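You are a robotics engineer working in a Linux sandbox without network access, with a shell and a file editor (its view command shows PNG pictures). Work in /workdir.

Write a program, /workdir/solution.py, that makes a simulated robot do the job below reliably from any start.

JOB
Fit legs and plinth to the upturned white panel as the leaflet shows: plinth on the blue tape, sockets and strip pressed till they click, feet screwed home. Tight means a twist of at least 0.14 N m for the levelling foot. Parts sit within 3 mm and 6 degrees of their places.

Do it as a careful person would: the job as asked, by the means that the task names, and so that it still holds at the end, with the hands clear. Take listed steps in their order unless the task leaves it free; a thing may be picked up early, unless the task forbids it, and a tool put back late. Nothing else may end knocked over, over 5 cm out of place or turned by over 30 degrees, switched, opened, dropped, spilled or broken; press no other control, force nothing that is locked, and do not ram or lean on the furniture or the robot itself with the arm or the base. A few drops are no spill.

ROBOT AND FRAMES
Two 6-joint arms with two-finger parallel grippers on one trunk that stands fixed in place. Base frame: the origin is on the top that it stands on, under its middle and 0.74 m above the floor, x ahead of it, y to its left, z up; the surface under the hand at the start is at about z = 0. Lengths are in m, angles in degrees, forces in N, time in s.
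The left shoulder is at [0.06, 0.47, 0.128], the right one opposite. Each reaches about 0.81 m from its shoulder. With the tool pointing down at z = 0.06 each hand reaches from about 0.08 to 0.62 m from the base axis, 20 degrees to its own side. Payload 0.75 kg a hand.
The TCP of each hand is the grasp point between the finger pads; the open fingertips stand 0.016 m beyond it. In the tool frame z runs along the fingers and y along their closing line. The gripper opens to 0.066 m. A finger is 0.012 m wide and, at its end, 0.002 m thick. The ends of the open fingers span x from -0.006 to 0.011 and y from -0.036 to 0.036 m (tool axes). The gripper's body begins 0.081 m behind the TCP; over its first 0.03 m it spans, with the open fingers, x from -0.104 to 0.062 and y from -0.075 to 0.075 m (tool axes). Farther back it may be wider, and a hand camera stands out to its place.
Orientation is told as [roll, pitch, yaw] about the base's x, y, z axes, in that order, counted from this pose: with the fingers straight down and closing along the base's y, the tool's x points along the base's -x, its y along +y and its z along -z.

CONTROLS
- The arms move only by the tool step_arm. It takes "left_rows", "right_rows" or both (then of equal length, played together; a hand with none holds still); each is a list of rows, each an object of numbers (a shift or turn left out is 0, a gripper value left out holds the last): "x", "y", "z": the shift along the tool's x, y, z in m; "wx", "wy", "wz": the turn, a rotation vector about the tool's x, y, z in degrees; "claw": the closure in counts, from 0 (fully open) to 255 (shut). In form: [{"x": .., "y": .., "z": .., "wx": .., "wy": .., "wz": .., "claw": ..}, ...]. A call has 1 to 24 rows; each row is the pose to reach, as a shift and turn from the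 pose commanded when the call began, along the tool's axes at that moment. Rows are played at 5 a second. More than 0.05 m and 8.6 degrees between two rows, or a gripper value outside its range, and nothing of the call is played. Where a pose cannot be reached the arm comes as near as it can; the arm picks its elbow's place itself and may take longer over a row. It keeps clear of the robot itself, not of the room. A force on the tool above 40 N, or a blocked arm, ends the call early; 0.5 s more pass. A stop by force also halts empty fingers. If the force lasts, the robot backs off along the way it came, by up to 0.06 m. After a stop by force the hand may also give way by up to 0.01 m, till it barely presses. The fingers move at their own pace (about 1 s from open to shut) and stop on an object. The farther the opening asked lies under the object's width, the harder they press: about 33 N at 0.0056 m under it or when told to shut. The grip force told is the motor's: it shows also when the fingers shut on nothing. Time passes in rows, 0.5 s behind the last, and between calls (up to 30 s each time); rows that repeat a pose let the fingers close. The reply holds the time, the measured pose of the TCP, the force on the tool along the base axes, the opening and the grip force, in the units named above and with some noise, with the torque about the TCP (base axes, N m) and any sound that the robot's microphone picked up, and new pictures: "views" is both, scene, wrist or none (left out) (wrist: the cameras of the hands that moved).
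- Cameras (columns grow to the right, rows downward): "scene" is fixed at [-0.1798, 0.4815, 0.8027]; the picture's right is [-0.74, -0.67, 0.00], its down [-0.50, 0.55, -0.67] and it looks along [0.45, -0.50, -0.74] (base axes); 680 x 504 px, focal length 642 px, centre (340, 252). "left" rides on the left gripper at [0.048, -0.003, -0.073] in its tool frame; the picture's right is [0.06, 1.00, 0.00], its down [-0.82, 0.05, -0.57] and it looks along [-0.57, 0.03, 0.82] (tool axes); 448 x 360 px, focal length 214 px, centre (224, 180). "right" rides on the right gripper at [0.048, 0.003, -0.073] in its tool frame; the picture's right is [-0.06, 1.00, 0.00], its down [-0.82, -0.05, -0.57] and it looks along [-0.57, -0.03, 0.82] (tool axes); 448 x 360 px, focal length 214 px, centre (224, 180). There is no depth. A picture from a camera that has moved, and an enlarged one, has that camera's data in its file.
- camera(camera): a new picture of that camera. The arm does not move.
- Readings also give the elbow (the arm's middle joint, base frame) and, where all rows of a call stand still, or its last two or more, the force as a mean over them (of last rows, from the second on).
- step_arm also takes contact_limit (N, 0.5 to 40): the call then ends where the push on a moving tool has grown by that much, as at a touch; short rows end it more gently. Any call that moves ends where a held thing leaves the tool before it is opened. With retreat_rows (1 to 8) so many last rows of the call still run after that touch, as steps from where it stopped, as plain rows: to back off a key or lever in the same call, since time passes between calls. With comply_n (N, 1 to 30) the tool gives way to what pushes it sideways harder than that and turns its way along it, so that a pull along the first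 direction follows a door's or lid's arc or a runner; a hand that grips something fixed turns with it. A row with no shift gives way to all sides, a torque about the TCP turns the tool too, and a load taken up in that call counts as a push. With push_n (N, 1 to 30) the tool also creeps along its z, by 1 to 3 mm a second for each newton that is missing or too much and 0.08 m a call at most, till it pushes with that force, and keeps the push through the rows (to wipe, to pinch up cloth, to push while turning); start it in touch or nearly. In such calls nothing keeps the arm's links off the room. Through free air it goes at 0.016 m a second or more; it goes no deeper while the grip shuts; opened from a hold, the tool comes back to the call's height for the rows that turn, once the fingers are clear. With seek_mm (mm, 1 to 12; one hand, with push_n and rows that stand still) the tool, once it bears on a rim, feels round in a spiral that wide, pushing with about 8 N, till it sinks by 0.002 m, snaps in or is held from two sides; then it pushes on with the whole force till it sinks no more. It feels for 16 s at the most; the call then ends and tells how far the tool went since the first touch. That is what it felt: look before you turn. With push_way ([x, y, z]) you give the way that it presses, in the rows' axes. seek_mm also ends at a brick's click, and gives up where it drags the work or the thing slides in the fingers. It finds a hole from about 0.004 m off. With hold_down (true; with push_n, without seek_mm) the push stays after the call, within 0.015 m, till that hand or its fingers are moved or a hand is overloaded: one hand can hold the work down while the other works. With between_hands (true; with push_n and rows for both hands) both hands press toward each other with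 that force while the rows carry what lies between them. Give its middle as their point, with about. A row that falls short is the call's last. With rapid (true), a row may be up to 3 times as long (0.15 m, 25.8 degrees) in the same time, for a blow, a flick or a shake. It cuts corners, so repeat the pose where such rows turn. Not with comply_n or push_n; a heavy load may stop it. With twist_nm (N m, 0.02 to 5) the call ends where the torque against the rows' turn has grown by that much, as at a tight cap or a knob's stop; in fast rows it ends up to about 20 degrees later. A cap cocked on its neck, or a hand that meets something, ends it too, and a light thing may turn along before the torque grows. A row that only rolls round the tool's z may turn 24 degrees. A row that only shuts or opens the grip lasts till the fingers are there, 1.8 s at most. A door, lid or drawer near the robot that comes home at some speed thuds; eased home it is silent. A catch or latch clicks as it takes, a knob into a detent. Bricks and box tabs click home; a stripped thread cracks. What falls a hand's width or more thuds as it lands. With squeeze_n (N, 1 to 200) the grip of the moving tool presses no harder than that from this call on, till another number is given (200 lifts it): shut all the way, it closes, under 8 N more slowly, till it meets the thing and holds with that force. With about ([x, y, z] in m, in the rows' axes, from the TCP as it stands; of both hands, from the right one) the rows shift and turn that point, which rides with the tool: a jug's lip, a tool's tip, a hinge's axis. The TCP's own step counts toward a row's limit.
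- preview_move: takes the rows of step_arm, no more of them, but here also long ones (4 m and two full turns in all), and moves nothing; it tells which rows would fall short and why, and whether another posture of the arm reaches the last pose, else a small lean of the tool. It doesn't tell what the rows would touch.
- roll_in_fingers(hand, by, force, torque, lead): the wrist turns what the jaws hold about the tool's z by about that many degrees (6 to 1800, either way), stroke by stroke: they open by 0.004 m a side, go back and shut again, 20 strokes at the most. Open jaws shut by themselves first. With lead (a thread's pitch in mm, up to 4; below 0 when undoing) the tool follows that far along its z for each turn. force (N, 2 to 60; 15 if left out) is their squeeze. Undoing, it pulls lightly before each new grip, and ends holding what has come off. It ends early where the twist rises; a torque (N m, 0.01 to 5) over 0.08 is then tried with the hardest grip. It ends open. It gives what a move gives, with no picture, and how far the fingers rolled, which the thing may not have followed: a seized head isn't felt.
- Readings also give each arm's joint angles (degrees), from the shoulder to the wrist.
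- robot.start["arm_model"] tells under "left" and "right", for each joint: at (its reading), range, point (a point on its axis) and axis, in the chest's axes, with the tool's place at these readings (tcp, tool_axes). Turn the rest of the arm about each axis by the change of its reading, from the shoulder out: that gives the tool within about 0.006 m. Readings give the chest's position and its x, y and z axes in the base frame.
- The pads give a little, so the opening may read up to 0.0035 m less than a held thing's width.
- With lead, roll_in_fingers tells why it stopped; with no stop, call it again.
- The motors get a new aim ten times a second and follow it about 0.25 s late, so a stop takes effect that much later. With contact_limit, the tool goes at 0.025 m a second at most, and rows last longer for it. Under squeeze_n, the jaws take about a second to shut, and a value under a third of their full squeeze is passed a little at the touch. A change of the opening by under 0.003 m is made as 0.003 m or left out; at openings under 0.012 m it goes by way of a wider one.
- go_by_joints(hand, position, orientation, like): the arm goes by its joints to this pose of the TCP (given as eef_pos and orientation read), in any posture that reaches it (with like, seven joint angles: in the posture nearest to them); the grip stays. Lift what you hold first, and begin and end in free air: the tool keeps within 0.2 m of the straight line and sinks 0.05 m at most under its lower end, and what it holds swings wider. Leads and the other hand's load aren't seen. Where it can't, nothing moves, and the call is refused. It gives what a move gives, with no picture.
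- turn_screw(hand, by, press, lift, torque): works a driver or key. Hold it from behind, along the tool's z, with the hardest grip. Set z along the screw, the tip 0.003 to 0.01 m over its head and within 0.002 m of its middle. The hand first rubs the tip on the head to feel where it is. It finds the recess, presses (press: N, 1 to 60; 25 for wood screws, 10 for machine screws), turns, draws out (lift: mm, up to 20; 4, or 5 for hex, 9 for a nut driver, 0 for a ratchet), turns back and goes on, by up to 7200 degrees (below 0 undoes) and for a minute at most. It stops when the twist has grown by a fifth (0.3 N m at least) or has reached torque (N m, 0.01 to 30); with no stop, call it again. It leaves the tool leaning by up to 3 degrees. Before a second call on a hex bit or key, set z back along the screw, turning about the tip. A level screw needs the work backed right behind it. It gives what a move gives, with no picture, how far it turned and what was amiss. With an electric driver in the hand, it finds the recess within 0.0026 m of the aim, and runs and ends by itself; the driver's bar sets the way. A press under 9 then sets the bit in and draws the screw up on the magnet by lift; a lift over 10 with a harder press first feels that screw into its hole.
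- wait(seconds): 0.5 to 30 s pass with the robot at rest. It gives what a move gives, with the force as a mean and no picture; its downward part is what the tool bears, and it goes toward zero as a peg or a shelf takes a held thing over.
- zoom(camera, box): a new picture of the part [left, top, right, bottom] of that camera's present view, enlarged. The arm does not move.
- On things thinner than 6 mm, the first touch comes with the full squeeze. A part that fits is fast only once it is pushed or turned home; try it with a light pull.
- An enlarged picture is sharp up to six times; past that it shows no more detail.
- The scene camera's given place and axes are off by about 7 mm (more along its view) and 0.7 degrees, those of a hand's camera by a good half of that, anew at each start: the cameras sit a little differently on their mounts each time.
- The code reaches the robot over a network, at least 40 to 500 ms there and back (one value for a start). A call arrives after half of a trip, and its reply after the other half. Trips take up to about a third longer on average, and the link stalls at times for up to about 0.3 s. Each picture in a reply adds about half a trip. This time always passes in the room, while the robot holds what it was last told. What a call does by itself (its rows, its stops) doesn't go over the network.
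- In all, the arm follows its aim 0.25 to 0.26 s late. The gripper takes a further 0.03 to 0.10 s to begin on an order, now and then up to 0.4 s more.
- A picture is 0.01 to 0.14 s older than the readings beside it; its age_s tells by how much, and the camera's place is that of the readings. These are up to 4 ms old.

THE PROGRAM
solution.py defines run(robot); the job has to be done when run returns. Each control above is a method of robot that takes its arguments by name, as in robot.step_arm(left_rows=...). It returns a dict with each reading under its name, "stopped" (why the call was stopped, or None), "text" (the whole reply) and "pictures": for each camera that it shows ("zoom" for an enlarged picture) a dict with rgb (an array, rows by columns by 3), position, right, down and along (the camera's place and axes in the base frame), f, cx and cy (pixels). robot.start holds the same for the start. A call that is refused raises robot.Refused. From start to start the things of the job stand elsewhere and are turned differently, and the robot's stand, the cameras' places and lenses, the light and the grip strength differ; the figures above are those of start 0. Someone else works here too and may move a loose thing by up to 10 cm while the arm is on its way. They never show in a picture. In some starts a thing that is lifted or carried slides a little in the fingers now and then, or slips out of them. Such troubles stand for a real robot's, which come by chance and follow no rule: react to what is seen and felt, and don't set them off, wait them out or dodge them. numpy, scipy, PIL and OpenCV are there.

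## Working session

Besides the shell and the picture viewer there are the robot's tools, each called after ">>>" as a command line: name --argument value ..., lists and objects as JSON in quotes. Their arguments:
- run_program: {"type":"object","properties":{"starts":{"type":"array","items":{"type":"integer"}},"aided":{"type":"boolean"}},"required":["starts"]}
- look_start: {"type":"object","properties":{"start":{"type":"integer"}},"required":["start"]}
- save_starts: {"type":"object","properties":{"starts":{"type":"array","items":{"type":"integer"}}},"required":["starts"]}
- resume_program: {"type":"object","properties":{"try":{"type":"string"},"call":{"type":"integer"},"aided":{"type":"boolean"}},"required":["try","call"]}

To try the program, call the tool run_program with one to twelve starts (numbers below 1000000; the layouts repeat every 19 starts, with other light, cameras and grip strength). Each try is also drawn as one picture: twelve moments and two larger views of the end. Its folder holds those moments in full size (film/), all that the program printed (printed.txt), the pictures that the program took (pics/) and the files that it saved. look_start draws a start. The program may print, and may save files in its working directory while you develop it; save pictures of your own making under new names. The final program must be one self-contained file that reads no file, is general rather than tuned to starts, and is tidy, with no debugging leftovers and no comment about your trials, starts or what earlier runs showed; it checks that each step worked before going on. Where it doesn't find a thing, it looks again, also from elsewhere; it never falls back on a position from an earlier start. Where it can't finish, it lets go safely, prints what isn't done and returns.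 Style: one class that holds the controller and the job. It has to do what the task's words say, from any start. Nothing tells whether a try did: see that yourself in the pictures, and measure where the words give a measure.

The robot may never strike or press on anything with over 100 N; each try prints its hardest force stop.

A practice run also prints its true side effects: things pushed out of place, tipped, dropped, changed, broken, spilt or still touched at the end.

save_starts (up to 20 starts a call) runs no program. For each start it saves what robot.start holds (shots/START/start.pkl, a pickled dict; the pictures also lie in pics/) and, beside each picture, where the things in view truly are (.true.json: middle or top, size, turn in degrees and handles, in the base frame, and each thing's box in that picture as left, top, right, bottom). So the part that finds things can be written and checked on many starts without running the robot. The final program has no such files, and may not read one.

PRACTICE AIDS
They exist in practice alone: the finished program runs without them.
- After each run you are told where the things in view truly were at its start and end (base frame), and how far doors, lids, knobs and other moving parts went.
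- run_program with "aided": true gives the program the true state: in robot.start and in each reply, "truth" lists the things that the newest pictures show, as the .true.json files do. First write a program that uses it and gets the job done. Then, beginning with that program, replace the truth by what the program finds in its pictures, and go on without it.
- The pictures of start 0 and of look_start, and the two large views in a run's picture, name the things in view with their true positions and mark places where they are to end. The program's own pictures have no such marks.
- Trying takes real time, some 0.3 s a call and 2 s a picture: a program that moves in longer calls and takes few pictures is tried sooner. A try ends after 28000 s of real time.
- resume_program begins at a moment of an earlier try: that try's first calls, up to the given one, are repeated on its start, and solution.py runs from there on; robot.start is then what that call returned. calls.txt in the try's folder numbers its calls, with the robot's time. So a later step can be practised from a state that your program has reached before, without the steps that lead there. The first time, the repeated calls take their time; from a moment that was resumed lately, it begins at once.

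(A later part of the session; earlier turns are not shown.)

View /workdir/tmp/m0.png

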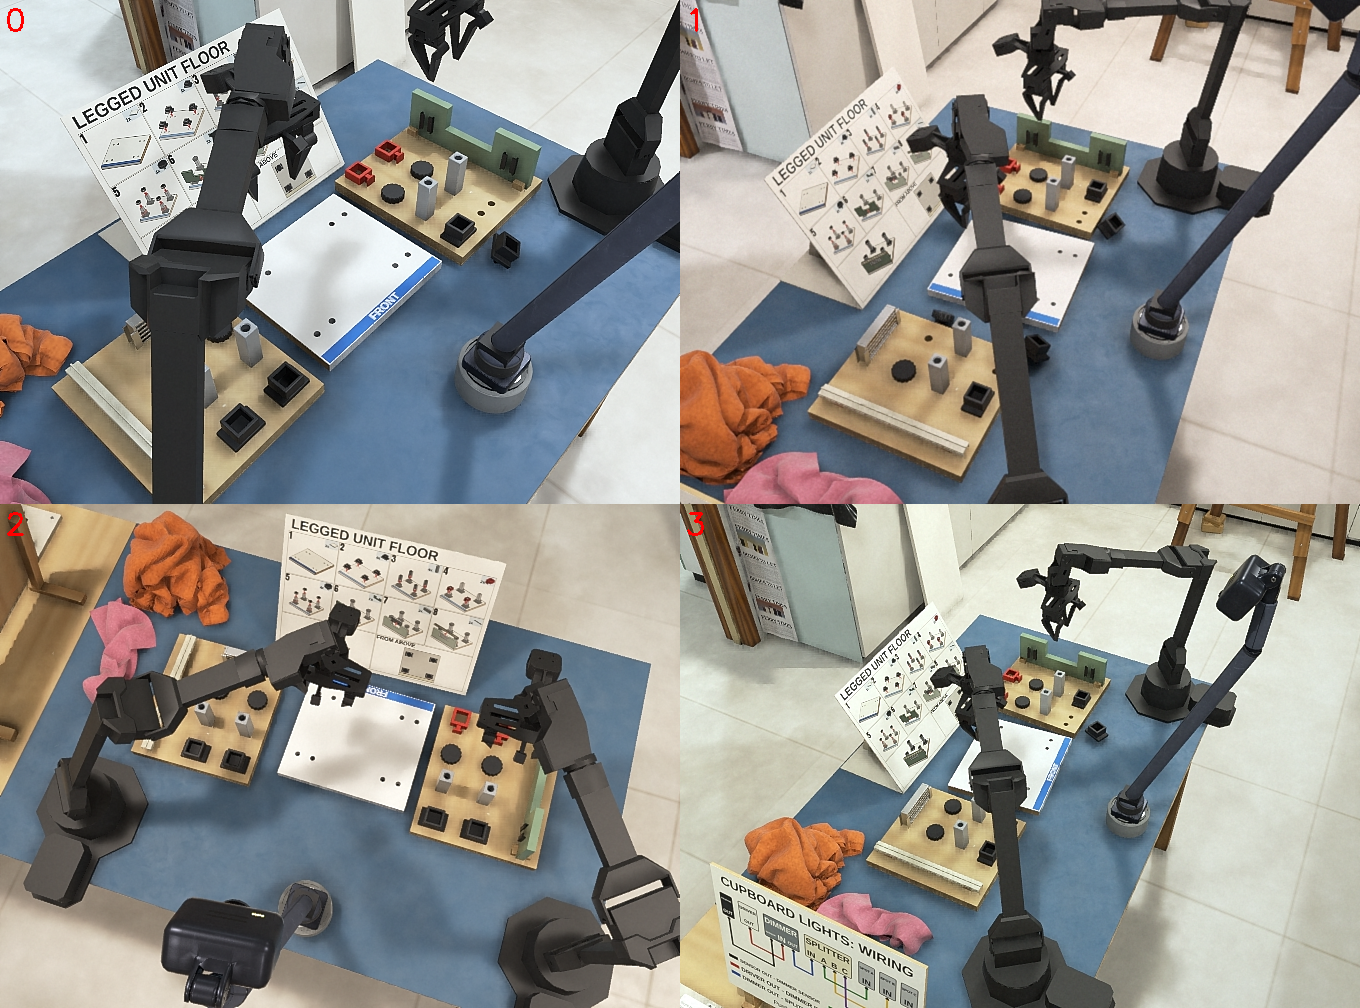

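View /workdir/tmp/m1.png

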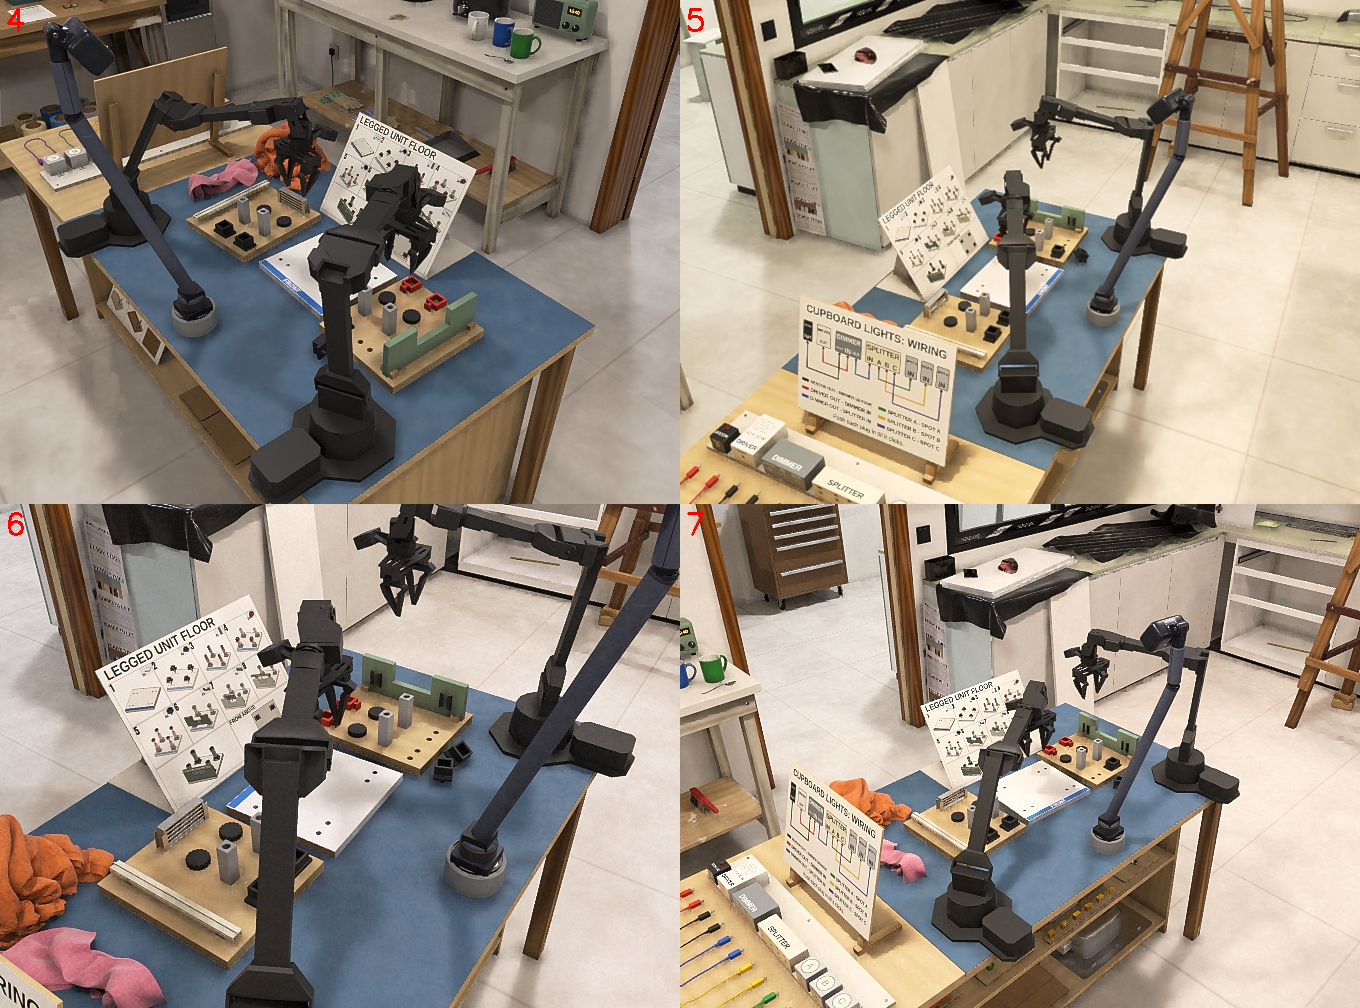

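```bash
cd /workdir; cat > solution.py <<'E'
import numpy as np
from PIL import Image
from scipy.spatial.transform import Rotation as Rot
def proj(p,X):
    d=np.array(X)-p['position']
    z=d@p['along']
    return p['cx']+p['f']*(d@p['right'])/z, p['cy']+p['f']*(d@p['down'])/z
def run(robot):
    r=robot.go_by_joints(hand='left',position=[0.25,0.33,0.3],orientation=[0,0,0])
    print(r['text'])
    r=robot.go_by_joints(hand='right',position=[0.33,-0.03,0.25],orientation=[0,-15,0])
    print(r['text'])
    r=robot.camera(camera='right')
    print(r['text'])
    r=robot.camera(camera='scene')
    for b in ([110,90,335,270],[110,150,222,240],[224,150,336,240]):
        r=robot.zoom(camera='right',box=b)
        print(r['text'],{k:v for k,v in r['pictures']['zoom'].items() if k!='rgb'},r['pictures']['zoom']['rgb'].shape)
    p=robot.start['pictures']['scene']
    pts=np.array([proj(p,x) for x in ([0.48,0.18,0],[0.48,-0.2,0],[0.62,0.18,0.28],[0.62,-0.2,0.28])])
    b=[int(max(0,pts[:,0].min())),int(max(0,pts[:,1].min())),int(pts[:,0].max()),int(pts[:,1].max())]
    r=robot.zoom(camera='scene',box=b)
    print(r['text'],{k:v for k,v in r['pictures']['zoom'].items() if k!='rgb'},r['pictures']['zoom']['rgb'].shape)
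E
```

```text
(no output)
```

>>> run_program --starts '[2]' --aided true

```text
start 2: the program ran to its end; ended at 4 s after 8 calls; force stops 0; side effects: none; picture: runs/003_start2/film.png
truly, at the start (base frame, m): slim unit floor panel middle [0.358, 0.01, 0.009], turned 90.0 degrees; square leg middle [0.3, 0.229, 0.06], turned -89.0 degrees; square leg middle [0.307, -0.181, 0.06], turned -89.0 degrees; square leg middle [0.298, 0.313, 0.06], turned -89.0 degrees; square leg middle [0.308, -0.265, 0.06], turned -89.0 degrees; red plinth collar middle [0.451, -0.18, 0.031], turned -89.0 degrees; red plinth collar middle [0.452, -0.264, 0.031], turned -89.0 degrees; notched green plinth middle [0.344, -0.355, 0.066], turned 1.0 degrees; vent grille middle [0.444, 0.274, 0.045], turned -89.0 degrees; leg socket middle [0.23, 0.227, 0.031], turned -89.0 degrees; levelling foot middle [0.37, 0.23, 0.021], turned -89.0 degrees; leg socket middle [0.237, -0.182, 0.031], turned -89.0 degrees; levelling foot middle [0.377, -0.181, 0.021], turned -89.0 degrees; leg socket middle [0.228, 0.311, 0.031], turned -89.0 degrees; levelling foot middle [0.368, 0.314, 0.021], turned -89.0 degrees; leg socket middle [0.238, -0.266, 0.031], turned -89.0 degrees
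truly, at the end (base frame, m): slim unit floor panel middle [0.358, 0.01, 0.009], turned 90.0 degrees; square leg middle [0.3, 0.229, 0.06], turned -89.0 degrees; square leg middle [0.307, -0.181, 0.06], turned -89.0 degrees; square leg middle [0.298, 0.313, 0.06], turned -89.0 degrees; square leg middle [0.308, -0.265, 0.06], turned -89.0 degrees; red plinth collar middle [0.451, -0.18, 0.031], turned -89.0 degrees; red plinth collar middle [0.452, -0.264, 0.031], turned -89.0 degrees; notched green plinth middle [0.344, -0.355, 0.066], turned 1.0 degrees; vent grille middle [0.444, 0.274, 0.045], turned -89.0 degrees; leg socket middle [0.23, 0.227, 0.031], turned -89.0 degrees; levelling foot middle [0.37, 0.23, 0.021], turned -89.0 degrees; leg socket middle [0.237, -0.182, 0.031], turned -89.0 degrees; levelling foot middle [0.377, -0.181, 0.021], turned -89.0 degrees; leg socket middle [0.228, 0.311, 0.031], turned -89.0 degrees; levelling foot middle [0.368, 0.314, 0.021], turned -89.0 degrees; leg socket middle [0.238, -0.266, 0.031], turned -89.0 degrees
ntact_force: [4.9, -3.8, 4.3]
left_torque: [-0.1, -0.17, 0.01]
left_grip_width: 0.0659
left_finger_force: 0.1
left_joint angles: [36.4, -20.2, 0.0, 97.9, 0.1, 103.4, 36.4]
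left_elbow: [0.022, 0.498, 0.4302]
right_eef_pos: [0.3245, -0.2642, 0.2848]
right_orientation: [-0.4, 0.5, 0.1]
right_contact_force: [0.9, 1.8, 2.4]
right_torque: [-0.15, 0.11, -0.03]
right_grip_width: 0.0659
right_finger_force: 0.1
right_joint angles: [37.9, -3.3, 0.0, 83.0, 0.0, 100.9, 37.7]
right_elbow: [0.0929, -0.444, 0.4308]
chest position: [0.0, 0.0, 0.128]
chest axes: [[1.0, 0.0001, 0.0], [-0.0001, 1.0, 0.0], [0.0, 0.0, 1.0]]
time: 3.3
left_eef_pos: [0.2537, 0.3273, 0.2941]
left_orientation: [0.5, 1.0, 0.0]
left_contact_force: [4.3, -4.7, 3.2]
left_torque: [-0.1, -0.18, 0.03]
left_grip_width: 0.0659
left_finger_force: 0.1
left_joint angles: [36.3, -20.4, 0.0, 98.1, 0.2, 103.4, 36.3]
left_elbow: [0.021, 0.499, 0.43]
right_eef_pos: [0.3307, -0.031, 0.2428]
right_orientation: [-1.0, -14.1, 0.3]
right_contact_force: [-5.3, -10.5, -6.0]
right_torque: [0.15, -0.04, 0.12]
right_grip_width: 0.0659
right_finger_force: 0.1
right_joint angles: [63.3, 31.2, 0.0, 42.8, -13.2, 100.1, 60.1]
right_elbow: [0.1531, -0.2859, 0.354]
chest position: [0.0, 0.0, 0.128]
chest axes: [[1.0, 0.0, 0.0], [0.0, 1.0, 0.0], [0.0, 0.0, 1.0]]
taken
1.99 times; it has an f, cx and cy of its own {'position': array([ 0.266 , -0.0252,  0.3013]), 'right': array([ 0.0581,  0.9983, -0.0024]), 'down': array([ 0.6494, -0.036 ,  0.7596]), 'along': array([ 0.7583, -0.0456, -0.6504]), 'f': 426.5, 'cx': 227.0, 'cy': 180.0, 'age_s': 0.023} (360, 448, 3)
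4.00 times; it has an f, cx and cy of its own {'position': array([ 0.2661, -0.0254,  0.3015]), 'right': array([ 0.0583,  0.9983, -0.0026]), 'down': array([ 0.6484, -0.0359,  0.7605]), 'along': array([ 0.7591, -0.046 , -0.6494]), 'f': 856.9, 'cx': 456.0, 'cy': 120.0, 'age_s': 0.043} (360, 448, 3)
4.00 times; it has an f, cx and cy of its own {'position': array([ 0.2661, -0.0254,  0.3015]), 'right': array([ 0.0583,  0.9983, -0.0027]), 'down': array([ 0.6481, -0.0357,  0.7608]), 'along': array([ 0.7594, -0.0461, -0.649 ]), 'f': 856.9, 'cx': 0.0, 'cy': 120.0, 'age_s': 0.017} (360, 448, 3)
2.72 times; it has an f, cx and cy of its own {'position': array([-0.1288, -0.1225,  1.3389]), 'right': array([ 0.312 , -0.9501,  0.    ]), 'down': array([-0.8915, -0.2927, -0.3458]), 'along': array([ 0.3285,  0.1079, -0.9383]), 'f': 1886.2, 'cx': 168.4, 'cy': 580.3, 'age_s': 0.108} (504, 680, 3)
```

```bash
cd /workdir; ls -R runs/003_start2; cat runs/003_start2/calls.txt
```

```text
runs/003_start2:
calls.txt
film
film.png
pics
printed.txt
solution.py

runs/003_start2/film:
00_0s.png
01_0s.png
02_0s.png
03_3s.png
04_3s.png
05_3s.png
06_3s.png
07_3s.png
08_3s.png
09_4s.png
10_4s.png
11_4s.png

runs/003_start2/pics:
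000_left.json
000_left.png
000_right.json
000_right.png
000_scene.json
000_scene.png
003_right.json
003_right.png
004_scene.json
004_scene.png
005_zoom.json
005_zoom.png
006_zoom.json
006_zoom.png
007_zoom.json
007_zoom.png
008_zoom.json
008_zoom.png
1 1.7 s go_by_joints
2 3.3 s go_by_joints
3 3.4 s camera
4 3.5 s camera
5 3.6 s zoom
6 3.7 s zoom
7 3.9 s zoom
8 4.0 s zoom
```

View /workdir/runs/003_start2/film.png

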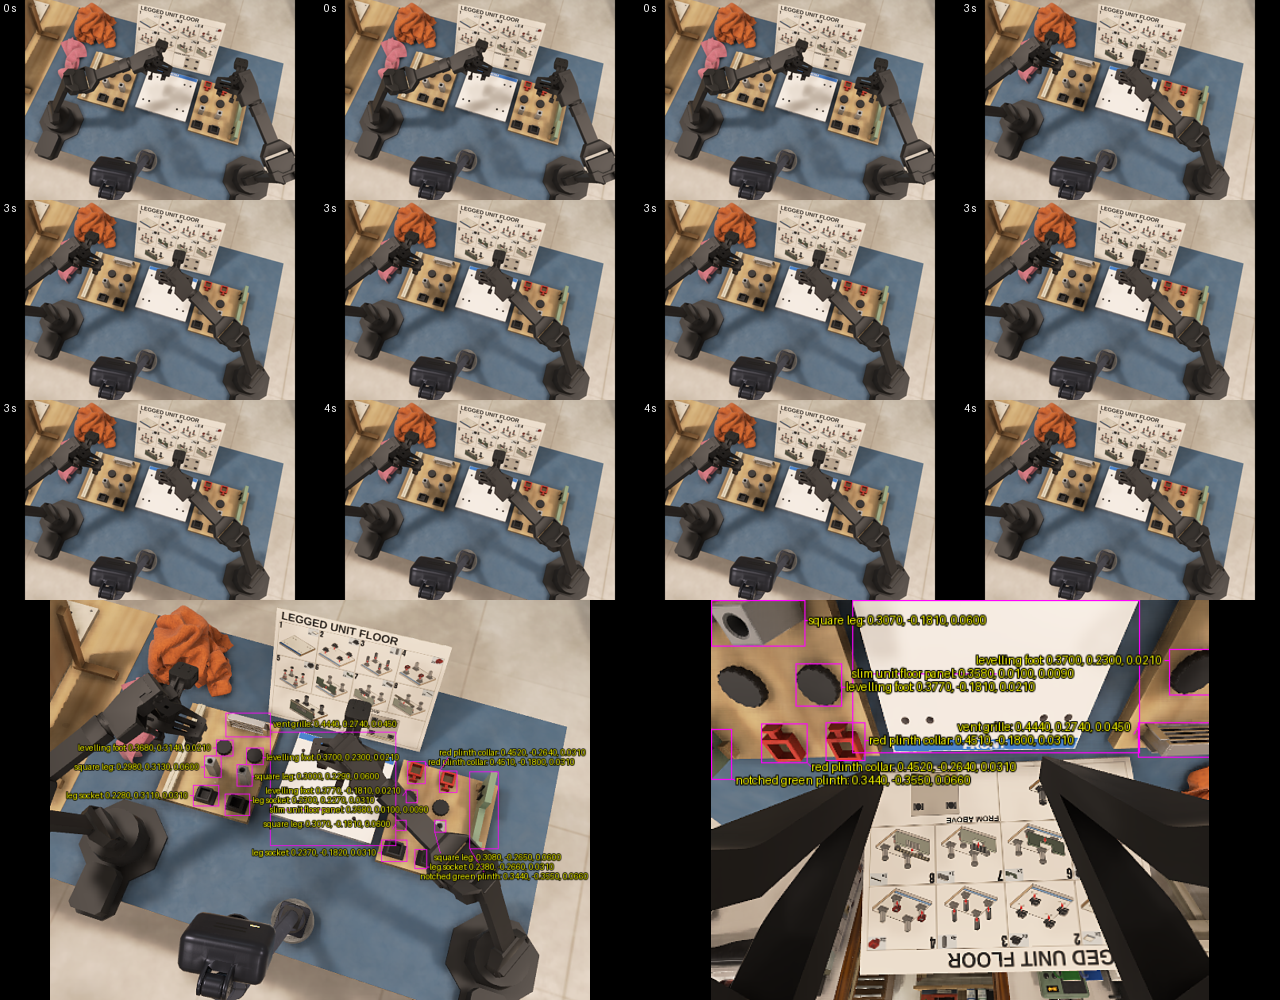

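View /workdir/runs/003_start2/pics/008_zoom.png

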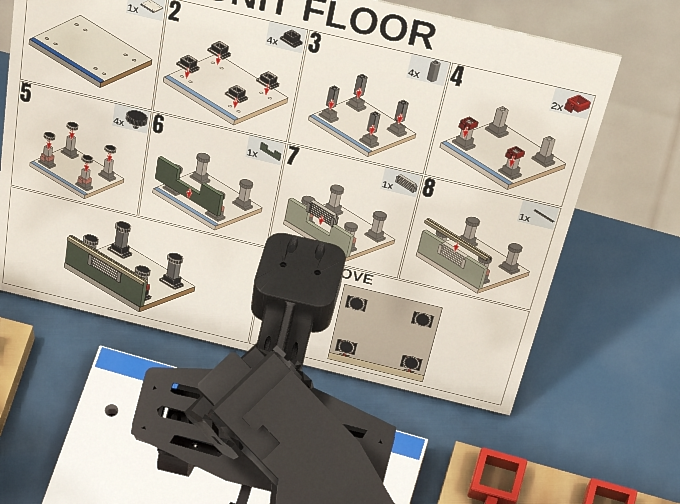

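```bash
cd /workdir; python3 -c "
from PIL import Image
ims=[Image.open(f'runs/003_start2/pics/00{i}_zoom.png').rotate(180) for i in (7,6)]
o=Image.new('RGB',(896,360))
for i,m in enumerate(ims): o.paste(m,(448*i,0))
o.resize((1344,540),Image.LANCZOS).save('tmp/a.png')"
```

```text
(no output)
```

View /workdir/tmp/a.png

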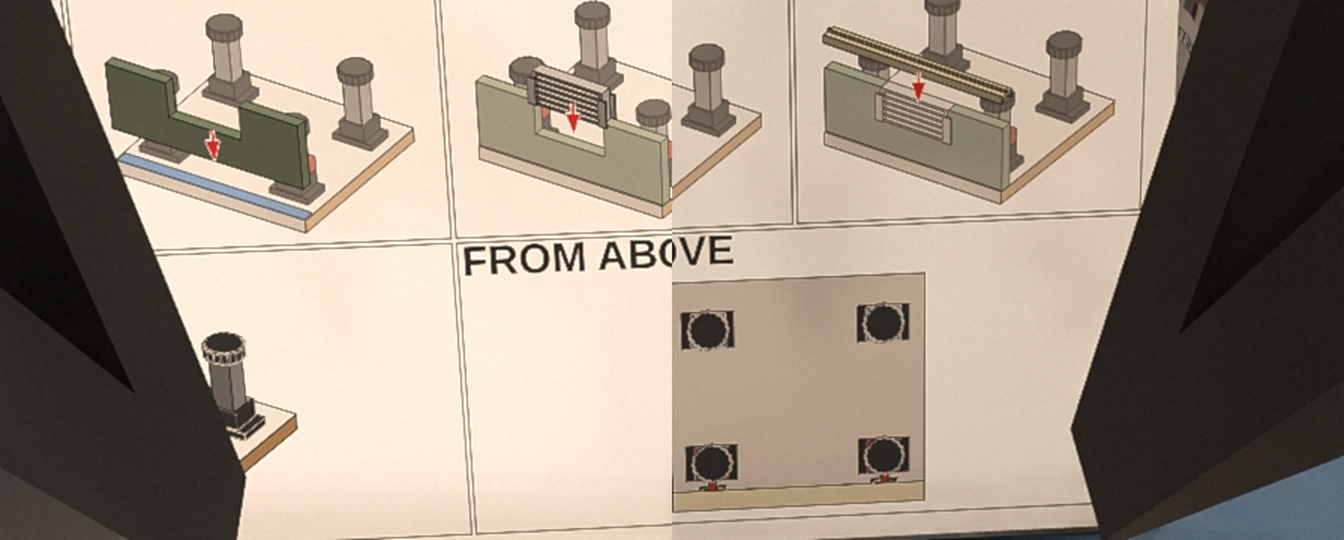

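```bash
cd /workdir; cat > solution.py <<'E'
import numpy as np, pickle
from PIL import Image
from scipy.spatial.transform import Rotation as Rot
def proj(p,X):
    d=np.array(X)-p['position']
    z=d@p['along']
    return p['cx']+p['f']*(d@p['right'])/z, p['cy']+p['f']*(d@p['down'])/z
def run(robot):
    r=robot.go_by_joints(hand='left',position=[0.15,0.33,0.3],orientation=[0,0,0])
    r=robot.go_by_joints(hand='right',position=[0.2,-0.33,0.3],orientation=[0,0,0])
    r=robot.camera(camera='scene')
    print(r.get('truth'))
    p=r['pictures']['scene']
    for b in ([280,20,393,104],[385,35,498,119],[275,80,388,164],[375,100,488,184],[130,120,243,204],[130,190,243,274],[190,130,303,214],[190,210,303,294],[430,190,543,274],[410,280,523,364],[470,230,583,314],[460,290,573,374]):
        robot.zoom(camera='scene',box=b)
E
```

```text
(no output)
```

>>> run_program --starts '[2]' --aided true

```text
start 2: the program ran to its end; ended at 5 s after 15 calls; force stops 0; side effects: none; picture: runs/004_start2/film.png
truly, at the start (base frame, m): slim unit floor panel middle [0.358, 0.01, 0.009], turned 90.0 degrees; square leg middle [0.3, 0.229, 0.06], turned -89.0 degrees; square leg middle [0.307, -0.181, 0.06], turned -89.0 degrees; square leg middle [0.298, 0.313, 0.06], turned -89.0 degrees; square leg middle [0.308, -0.265, 0.06], turned -89.0 degrees; red plinth collar middle [0.451, -0.18, 0.031], turned -89.0 degrees; red plinth collar middle [0.452, -0.264, 0.031], turned -89.0 degrees; notched green plinth middle [0.344, -0.355, 0.066], turned 1.0 degrees; vent grille middle [0.444, 0.274, 0.045], turned -89.0 degrees; leg socket middle [0.23, 0.227, 0.031], turned -89.0 degrees; levelling foot middle [0.37, 0.23, 0.021], turned -89.0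 degrees; leg socket middle [0.237, -0.182, 0.031], turned -89.0 degrees; levelling foot middle [0.377, -0.181, 0.021], turned -89.0 degrees; leg socket middle [0.228, 0.311, 0.031], turned -89.0 degrees; levelling foot middle [0.368, 0.314, 0.021], turned -89.0 degrees; leg socket middle [0.238, -0.266, 0.031], turned -89.0 degrees
truly, at the end (base frame, m): slim unit floor panel middle [0.358, 0.01, 0.009], turned 90.0 degrees; square leg middle [0.3, 0.229, 0.06], turned -89.0 degrees; square leg middle [0.307, -0.181, 0.06], turned -89.0 degrees; square leg middle [0.298, 0.313, 0.06], turned -89.0 degrees; square leg middle [0.308, -0.265, 0.06], turned -89.0 degrees; red plinth collar middle [0.451, -0.18, 0.031], turned -89.0 degrees; red plinth collar middle [0.452, -0.264, 0.031], turned -89.0 degrees; notched green plinth middle [0.344, -0.355, 0.066], turned 1.0 degrees; vent grille middle [0.444, 0.274, 0.045], turned -89.0 degrees; leg socket middle [0.23, 0.227, 0.031], turned -89.0 degrees; levelling foot middle [0.37, 0.23, 0.021], turned -89.0 degrees; leg socket middle [0.237, -0.182, 0.031], turned -89.0 degrees; levelling foot middle [0.377, -0.181, 0.021], turned -89.0 degrees; leg socket middle [0.228, 0.311, 0.031], turned -89.0 degrees; levelling foot middle [0.368, 0.314, 0.021], turned -89.0 degrees; leg socket middle [0.238, -0.266, 0.031], turned -89.0 degrees
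[{'name': 'slim unit floor panel', 'centre': [0.358, 0.01, 0.009], 'size': [0.264, 0.24, 0.018], 'yaw': 90.0, 'tilt': 0, 'foot_top_z': [0.0, 0.018]}, {'name': 'square leg', 'centre': [0.3, 0.229, 0.06], 'size': [0.024, 0.024, 0.075], 'yaw': -89.0, 'tilt': 0, 'foot_top_z': [0.022, 0.097]}, {'name': 'square leg', 'centre': [0.307, -0.181, 0.06], 'size': [0.024, 0.024, 0.075], 'yaw': -89.0, 'tilt': 0, 'foot_top_z': [0.022, 0.097]}, {'name': 'square leg', 'centre': [0.298, 0.313, 0.06], 'size': [0.024, 0.024, 0.075], 'yaw': -89.0, 'tilt': 0, 'foot_top_z': [0.022, 0.097]}, {'name': 'square leg', 'centre': [0.308, -0.265, 0.06], 'size': [0.024, 0.024, 0.075], 'yaw': -89.0, 'tilt': 0, 'foot_top_z': [0.022, 0.097]}, {'name': 'red plinth collar', 'centre': [0.451, -0.18, 0.031], 'size': [0.036, 0.049, 0.018], 'yaw': -89.0, 'tilt': 0, 'foot_top_z': [0.022, 0.04]}, {'name': 'red plinth collar', 'centre': [0.452, -0.264, 0.031], 'size': [0.036, 0.049, 0.018], 'yaw': -89.0, 'tilt': 0, 'foot_top_z': [0.022, 0.04]}, {'name': 'notched green plinth', 'centre': [0.344, -0.355, 0.066], 'size': [0.264, 0.024, 0.088], 'yaw': 1.0, 'tilt': 0, 'foot_top_z': [0.022, 0.11]}, {'name': 'vent grille', 'centre': [0.444, 0.274, 0.045], 'size': [0.112, 0.021, 0.045], 'yaw': -89.0, 'tilt': 0, 'foot_top_z': [0.022, 0.067]}, {'name': 'leg socket', 'centre': [0.23, 0.227, 0.031], 'size': [0.054, 0.038, 0.038], 'yaw': -89.0, 'tilt': 0, 'foot_top_z': [0.012, 0.05]}, {'name': 'levelling foot', 'centre': [0.37, 0.23, 0.021], 'size': [0.042, 0.042, 0.03], 'yaw': -89.0, 'tilt': 0, 'foot_top_z': [0.006, 0.036]}, {'name': 'leg socket', 'centre': [0.237, -0.182, 0.031], 'size': [0.054, 0.038, 0.038], 'yaw': -89.0, 'tilt': 0, 'foot_top_z': [0.012, 0.05]}, {'name': 'levelling foot', 'centre': [0.377, -0.181, 0.021],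 'size': [0.042, 0.042, 0.03], 'yaw': -89.0, 'tilt': 0, 'foot_top_z': [0.006, 0.036]}, {'name': 'leg socket', 'centre': [0.228, 0.311, 0.031], 'size': [0.054, 0.038, 0.038], 'yaw': -89.0, 'tilt': 0, 'foot_top_z': [0.012, 0.05]}, {'name': 'levelling foot', 'centre': [0.368, 0.314, 0.021], 'size': [0.042, 0.042, 0.03], 'yaw': -89.0, 'tilt': 0, 'foot_top_z': [0.006, 0.036]}, {'name': 'leg socket', 'centre': [0.238, -0.266, 0.031], 'size': [0.054, 0.038, 0.038], 'yaw': -89.0, 'tilt': 0, 'foot_top_z': [0.012, 0.05]}]
```

```bash
cd /workdir; ls runs/004_start2/pics; cat > tmp/grid.py <<'E'
import sys
from PIL import Image, ImageDraw
def grid(files,out,cols=2,scale=1.0,rot=0):
    ims=[Image.open(f).convert('RGB').rotate(rot) for f in files]
    w=max(i.width for i in ims);h=max(i.height for i in ims)
    rows=(len(ims)+cols-1)//cols
    o=Image.new('RGB',(w*cols,h*rows))
    for k,m in enumerate(ims):
        d=ImageDraw.Draw(m); d.text((3,3),files[k].split('/')[-1][:-4],fill=(255,255,0))
        o.paste(m,(w*(k%cols),h*(k//cols)))
    if scale!=1: o=o.resize((int(o.width*scale),int(o.height*scale)),Image.LANCZOS)
    o.save(out)
if __name__=='__main__':
    grid(sys.argv[4:],sys.argv[1],int(sys.argv[2]),float(sys.argv[3]))
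E
python3 tmp/grid.py tmp/a.png 2 1 runs/004_start2/pics/00[4-7]_zoom.png; python3 tmp/grid.py tmp/b.png 2 1 runs/004_start2/pics/00[89]_zoom.png runs/004_start2/pics/01[01]_zoom.png; python3 tmp/grid.py tmp/c.png 2 1 runs/004_start2/pics/01[2-5]_zoom.png
```

```text
000_left.json
000_left.png
000_right.json
000_right.png
000_scene.json
000_scene.png
003_scene.json
003_scene.png
004_zoom.json
004_zoom.png
005_zoom.json
005_zoom.png
006_zoom.json
006_zoom.png
007_zoom.json
007_zoom.png
008_zoom.json
008_zoom.png
009_zoom.json
009_zoom.png
010_zoom.json
010_zoom.png
011_zoom.json
011_zoom.png
012_zoom.json
012_zoom.png
013_zoom.json
013_zoom.png
014_zoom.json
014_zoom.png
015_zoom.json
015_zoom.png
```

View /workdir/tmp/a.png

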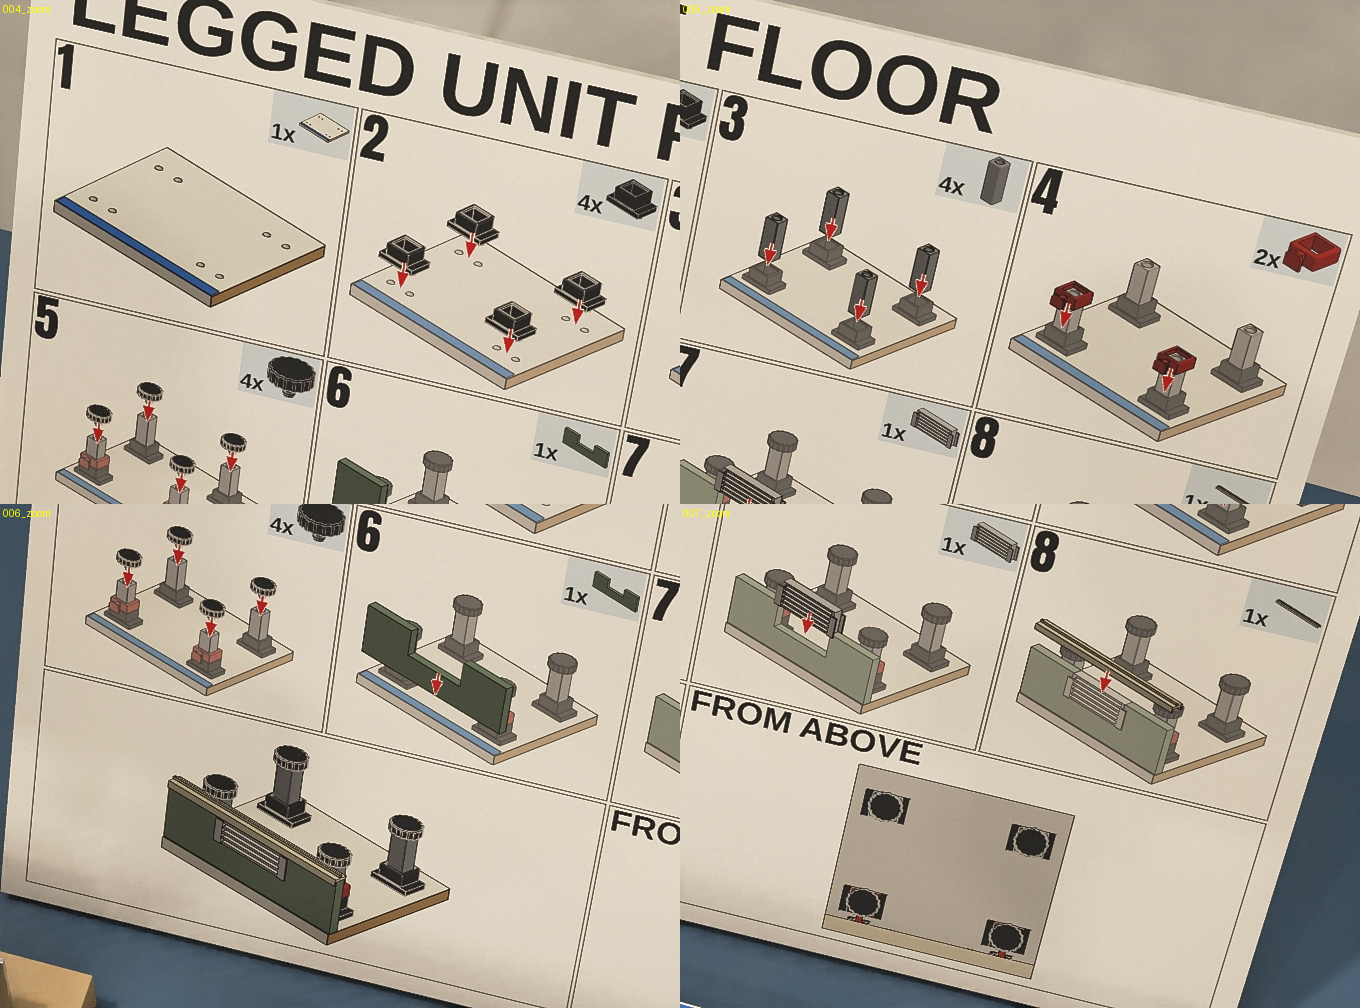

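View /workdir/tmp/b.png

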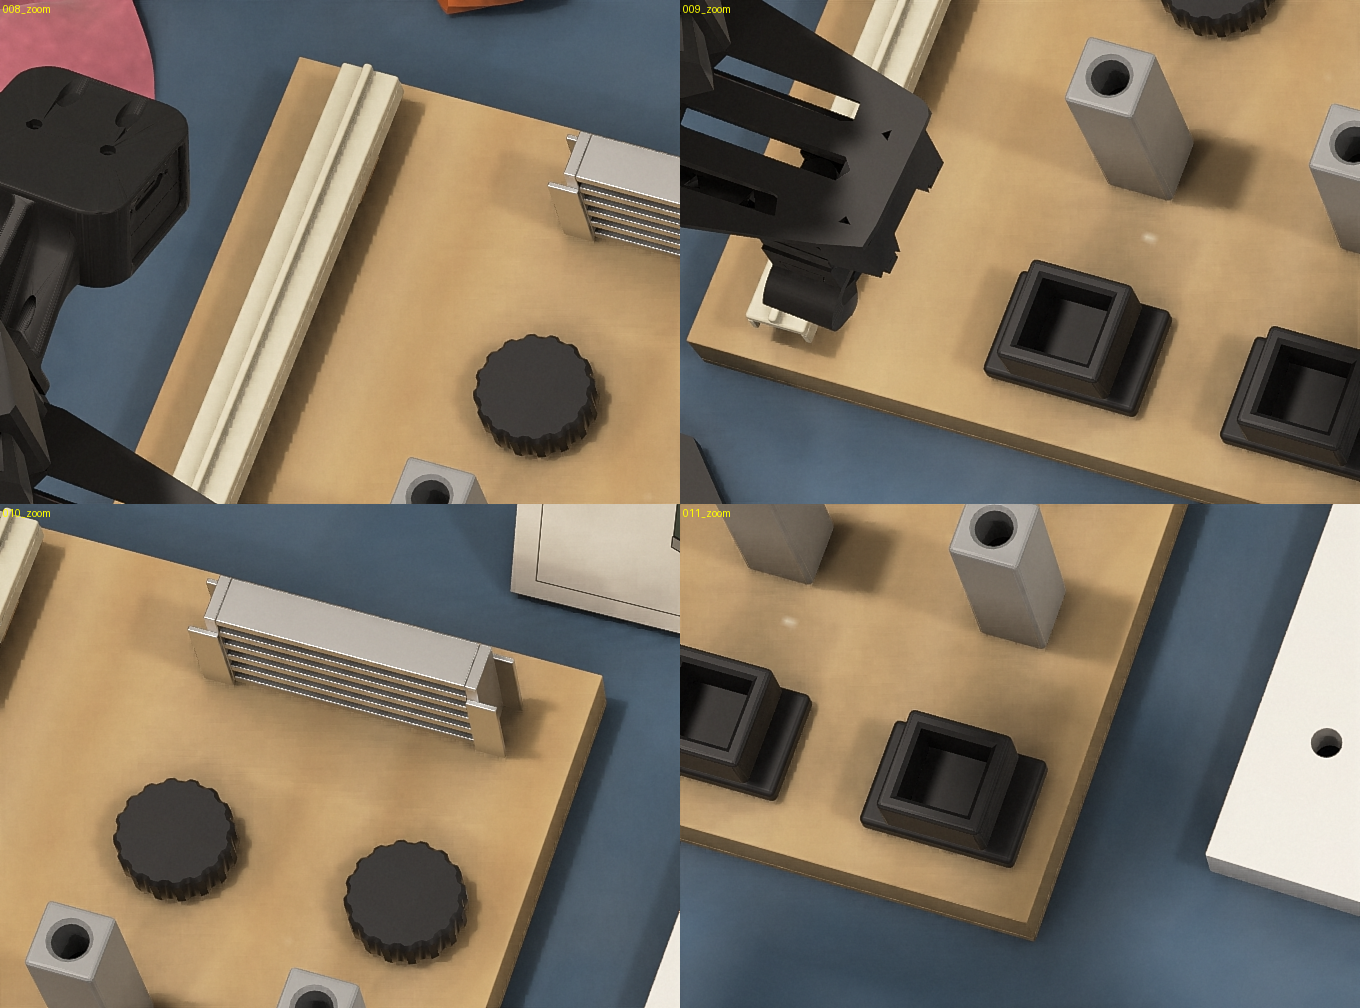

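View /workdir/tmp/c.png

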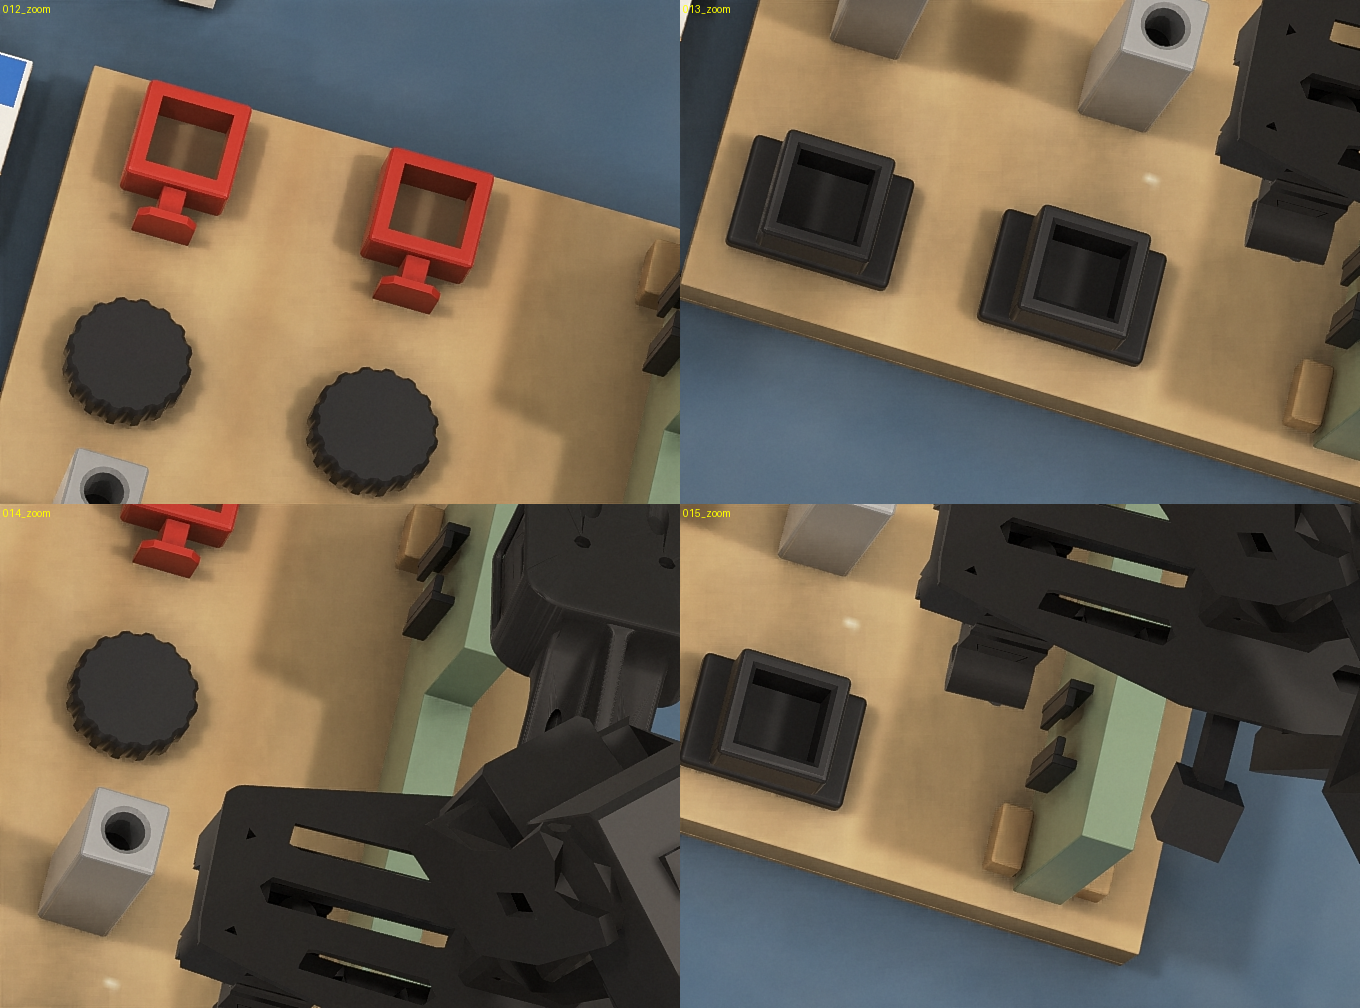

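```bash
cd /workdir; cat > tmp/util.py <<'E'
import json,numpy as np,cv2,pickle,glob
from PIL import Image
def load(path):
    p=json.load(open(path[:-4]+'.json'))
    for k in('position','right','down','along'): p[k]=np.array(p[k])
    p['rgb']=np.array(Image.open(path).convert('RGB'))
    return p
def proj(p,X):
    d=np.asarray(X,float)-p['position']; z=d@p['along']
    return np.stack([p['cx']+p['f']*(d@p['right'])/z, p['cy']+p['f']*(d@p['down'])/z],-1)
def back(p,u,v,z):
    d=p['along']+p['right']*(u-p['cx'])/p['f']+p['down']*(v-p['cy'])/p['f']
    return p['position']+d*(z-p['position'][2])/d[2]
E
python3 - <<'E'
import sys; sys.path.insert(0,'/workdir/tmp')
from util import *
p=load('/workdir/runs/004_start2/pics/003_scene.png')
Image.fromarray(p['rgb']).resize((1360,1008),Image.LANCZOS).save('/workdir/tmp/a.png')
E
```

```text
(no output)
```

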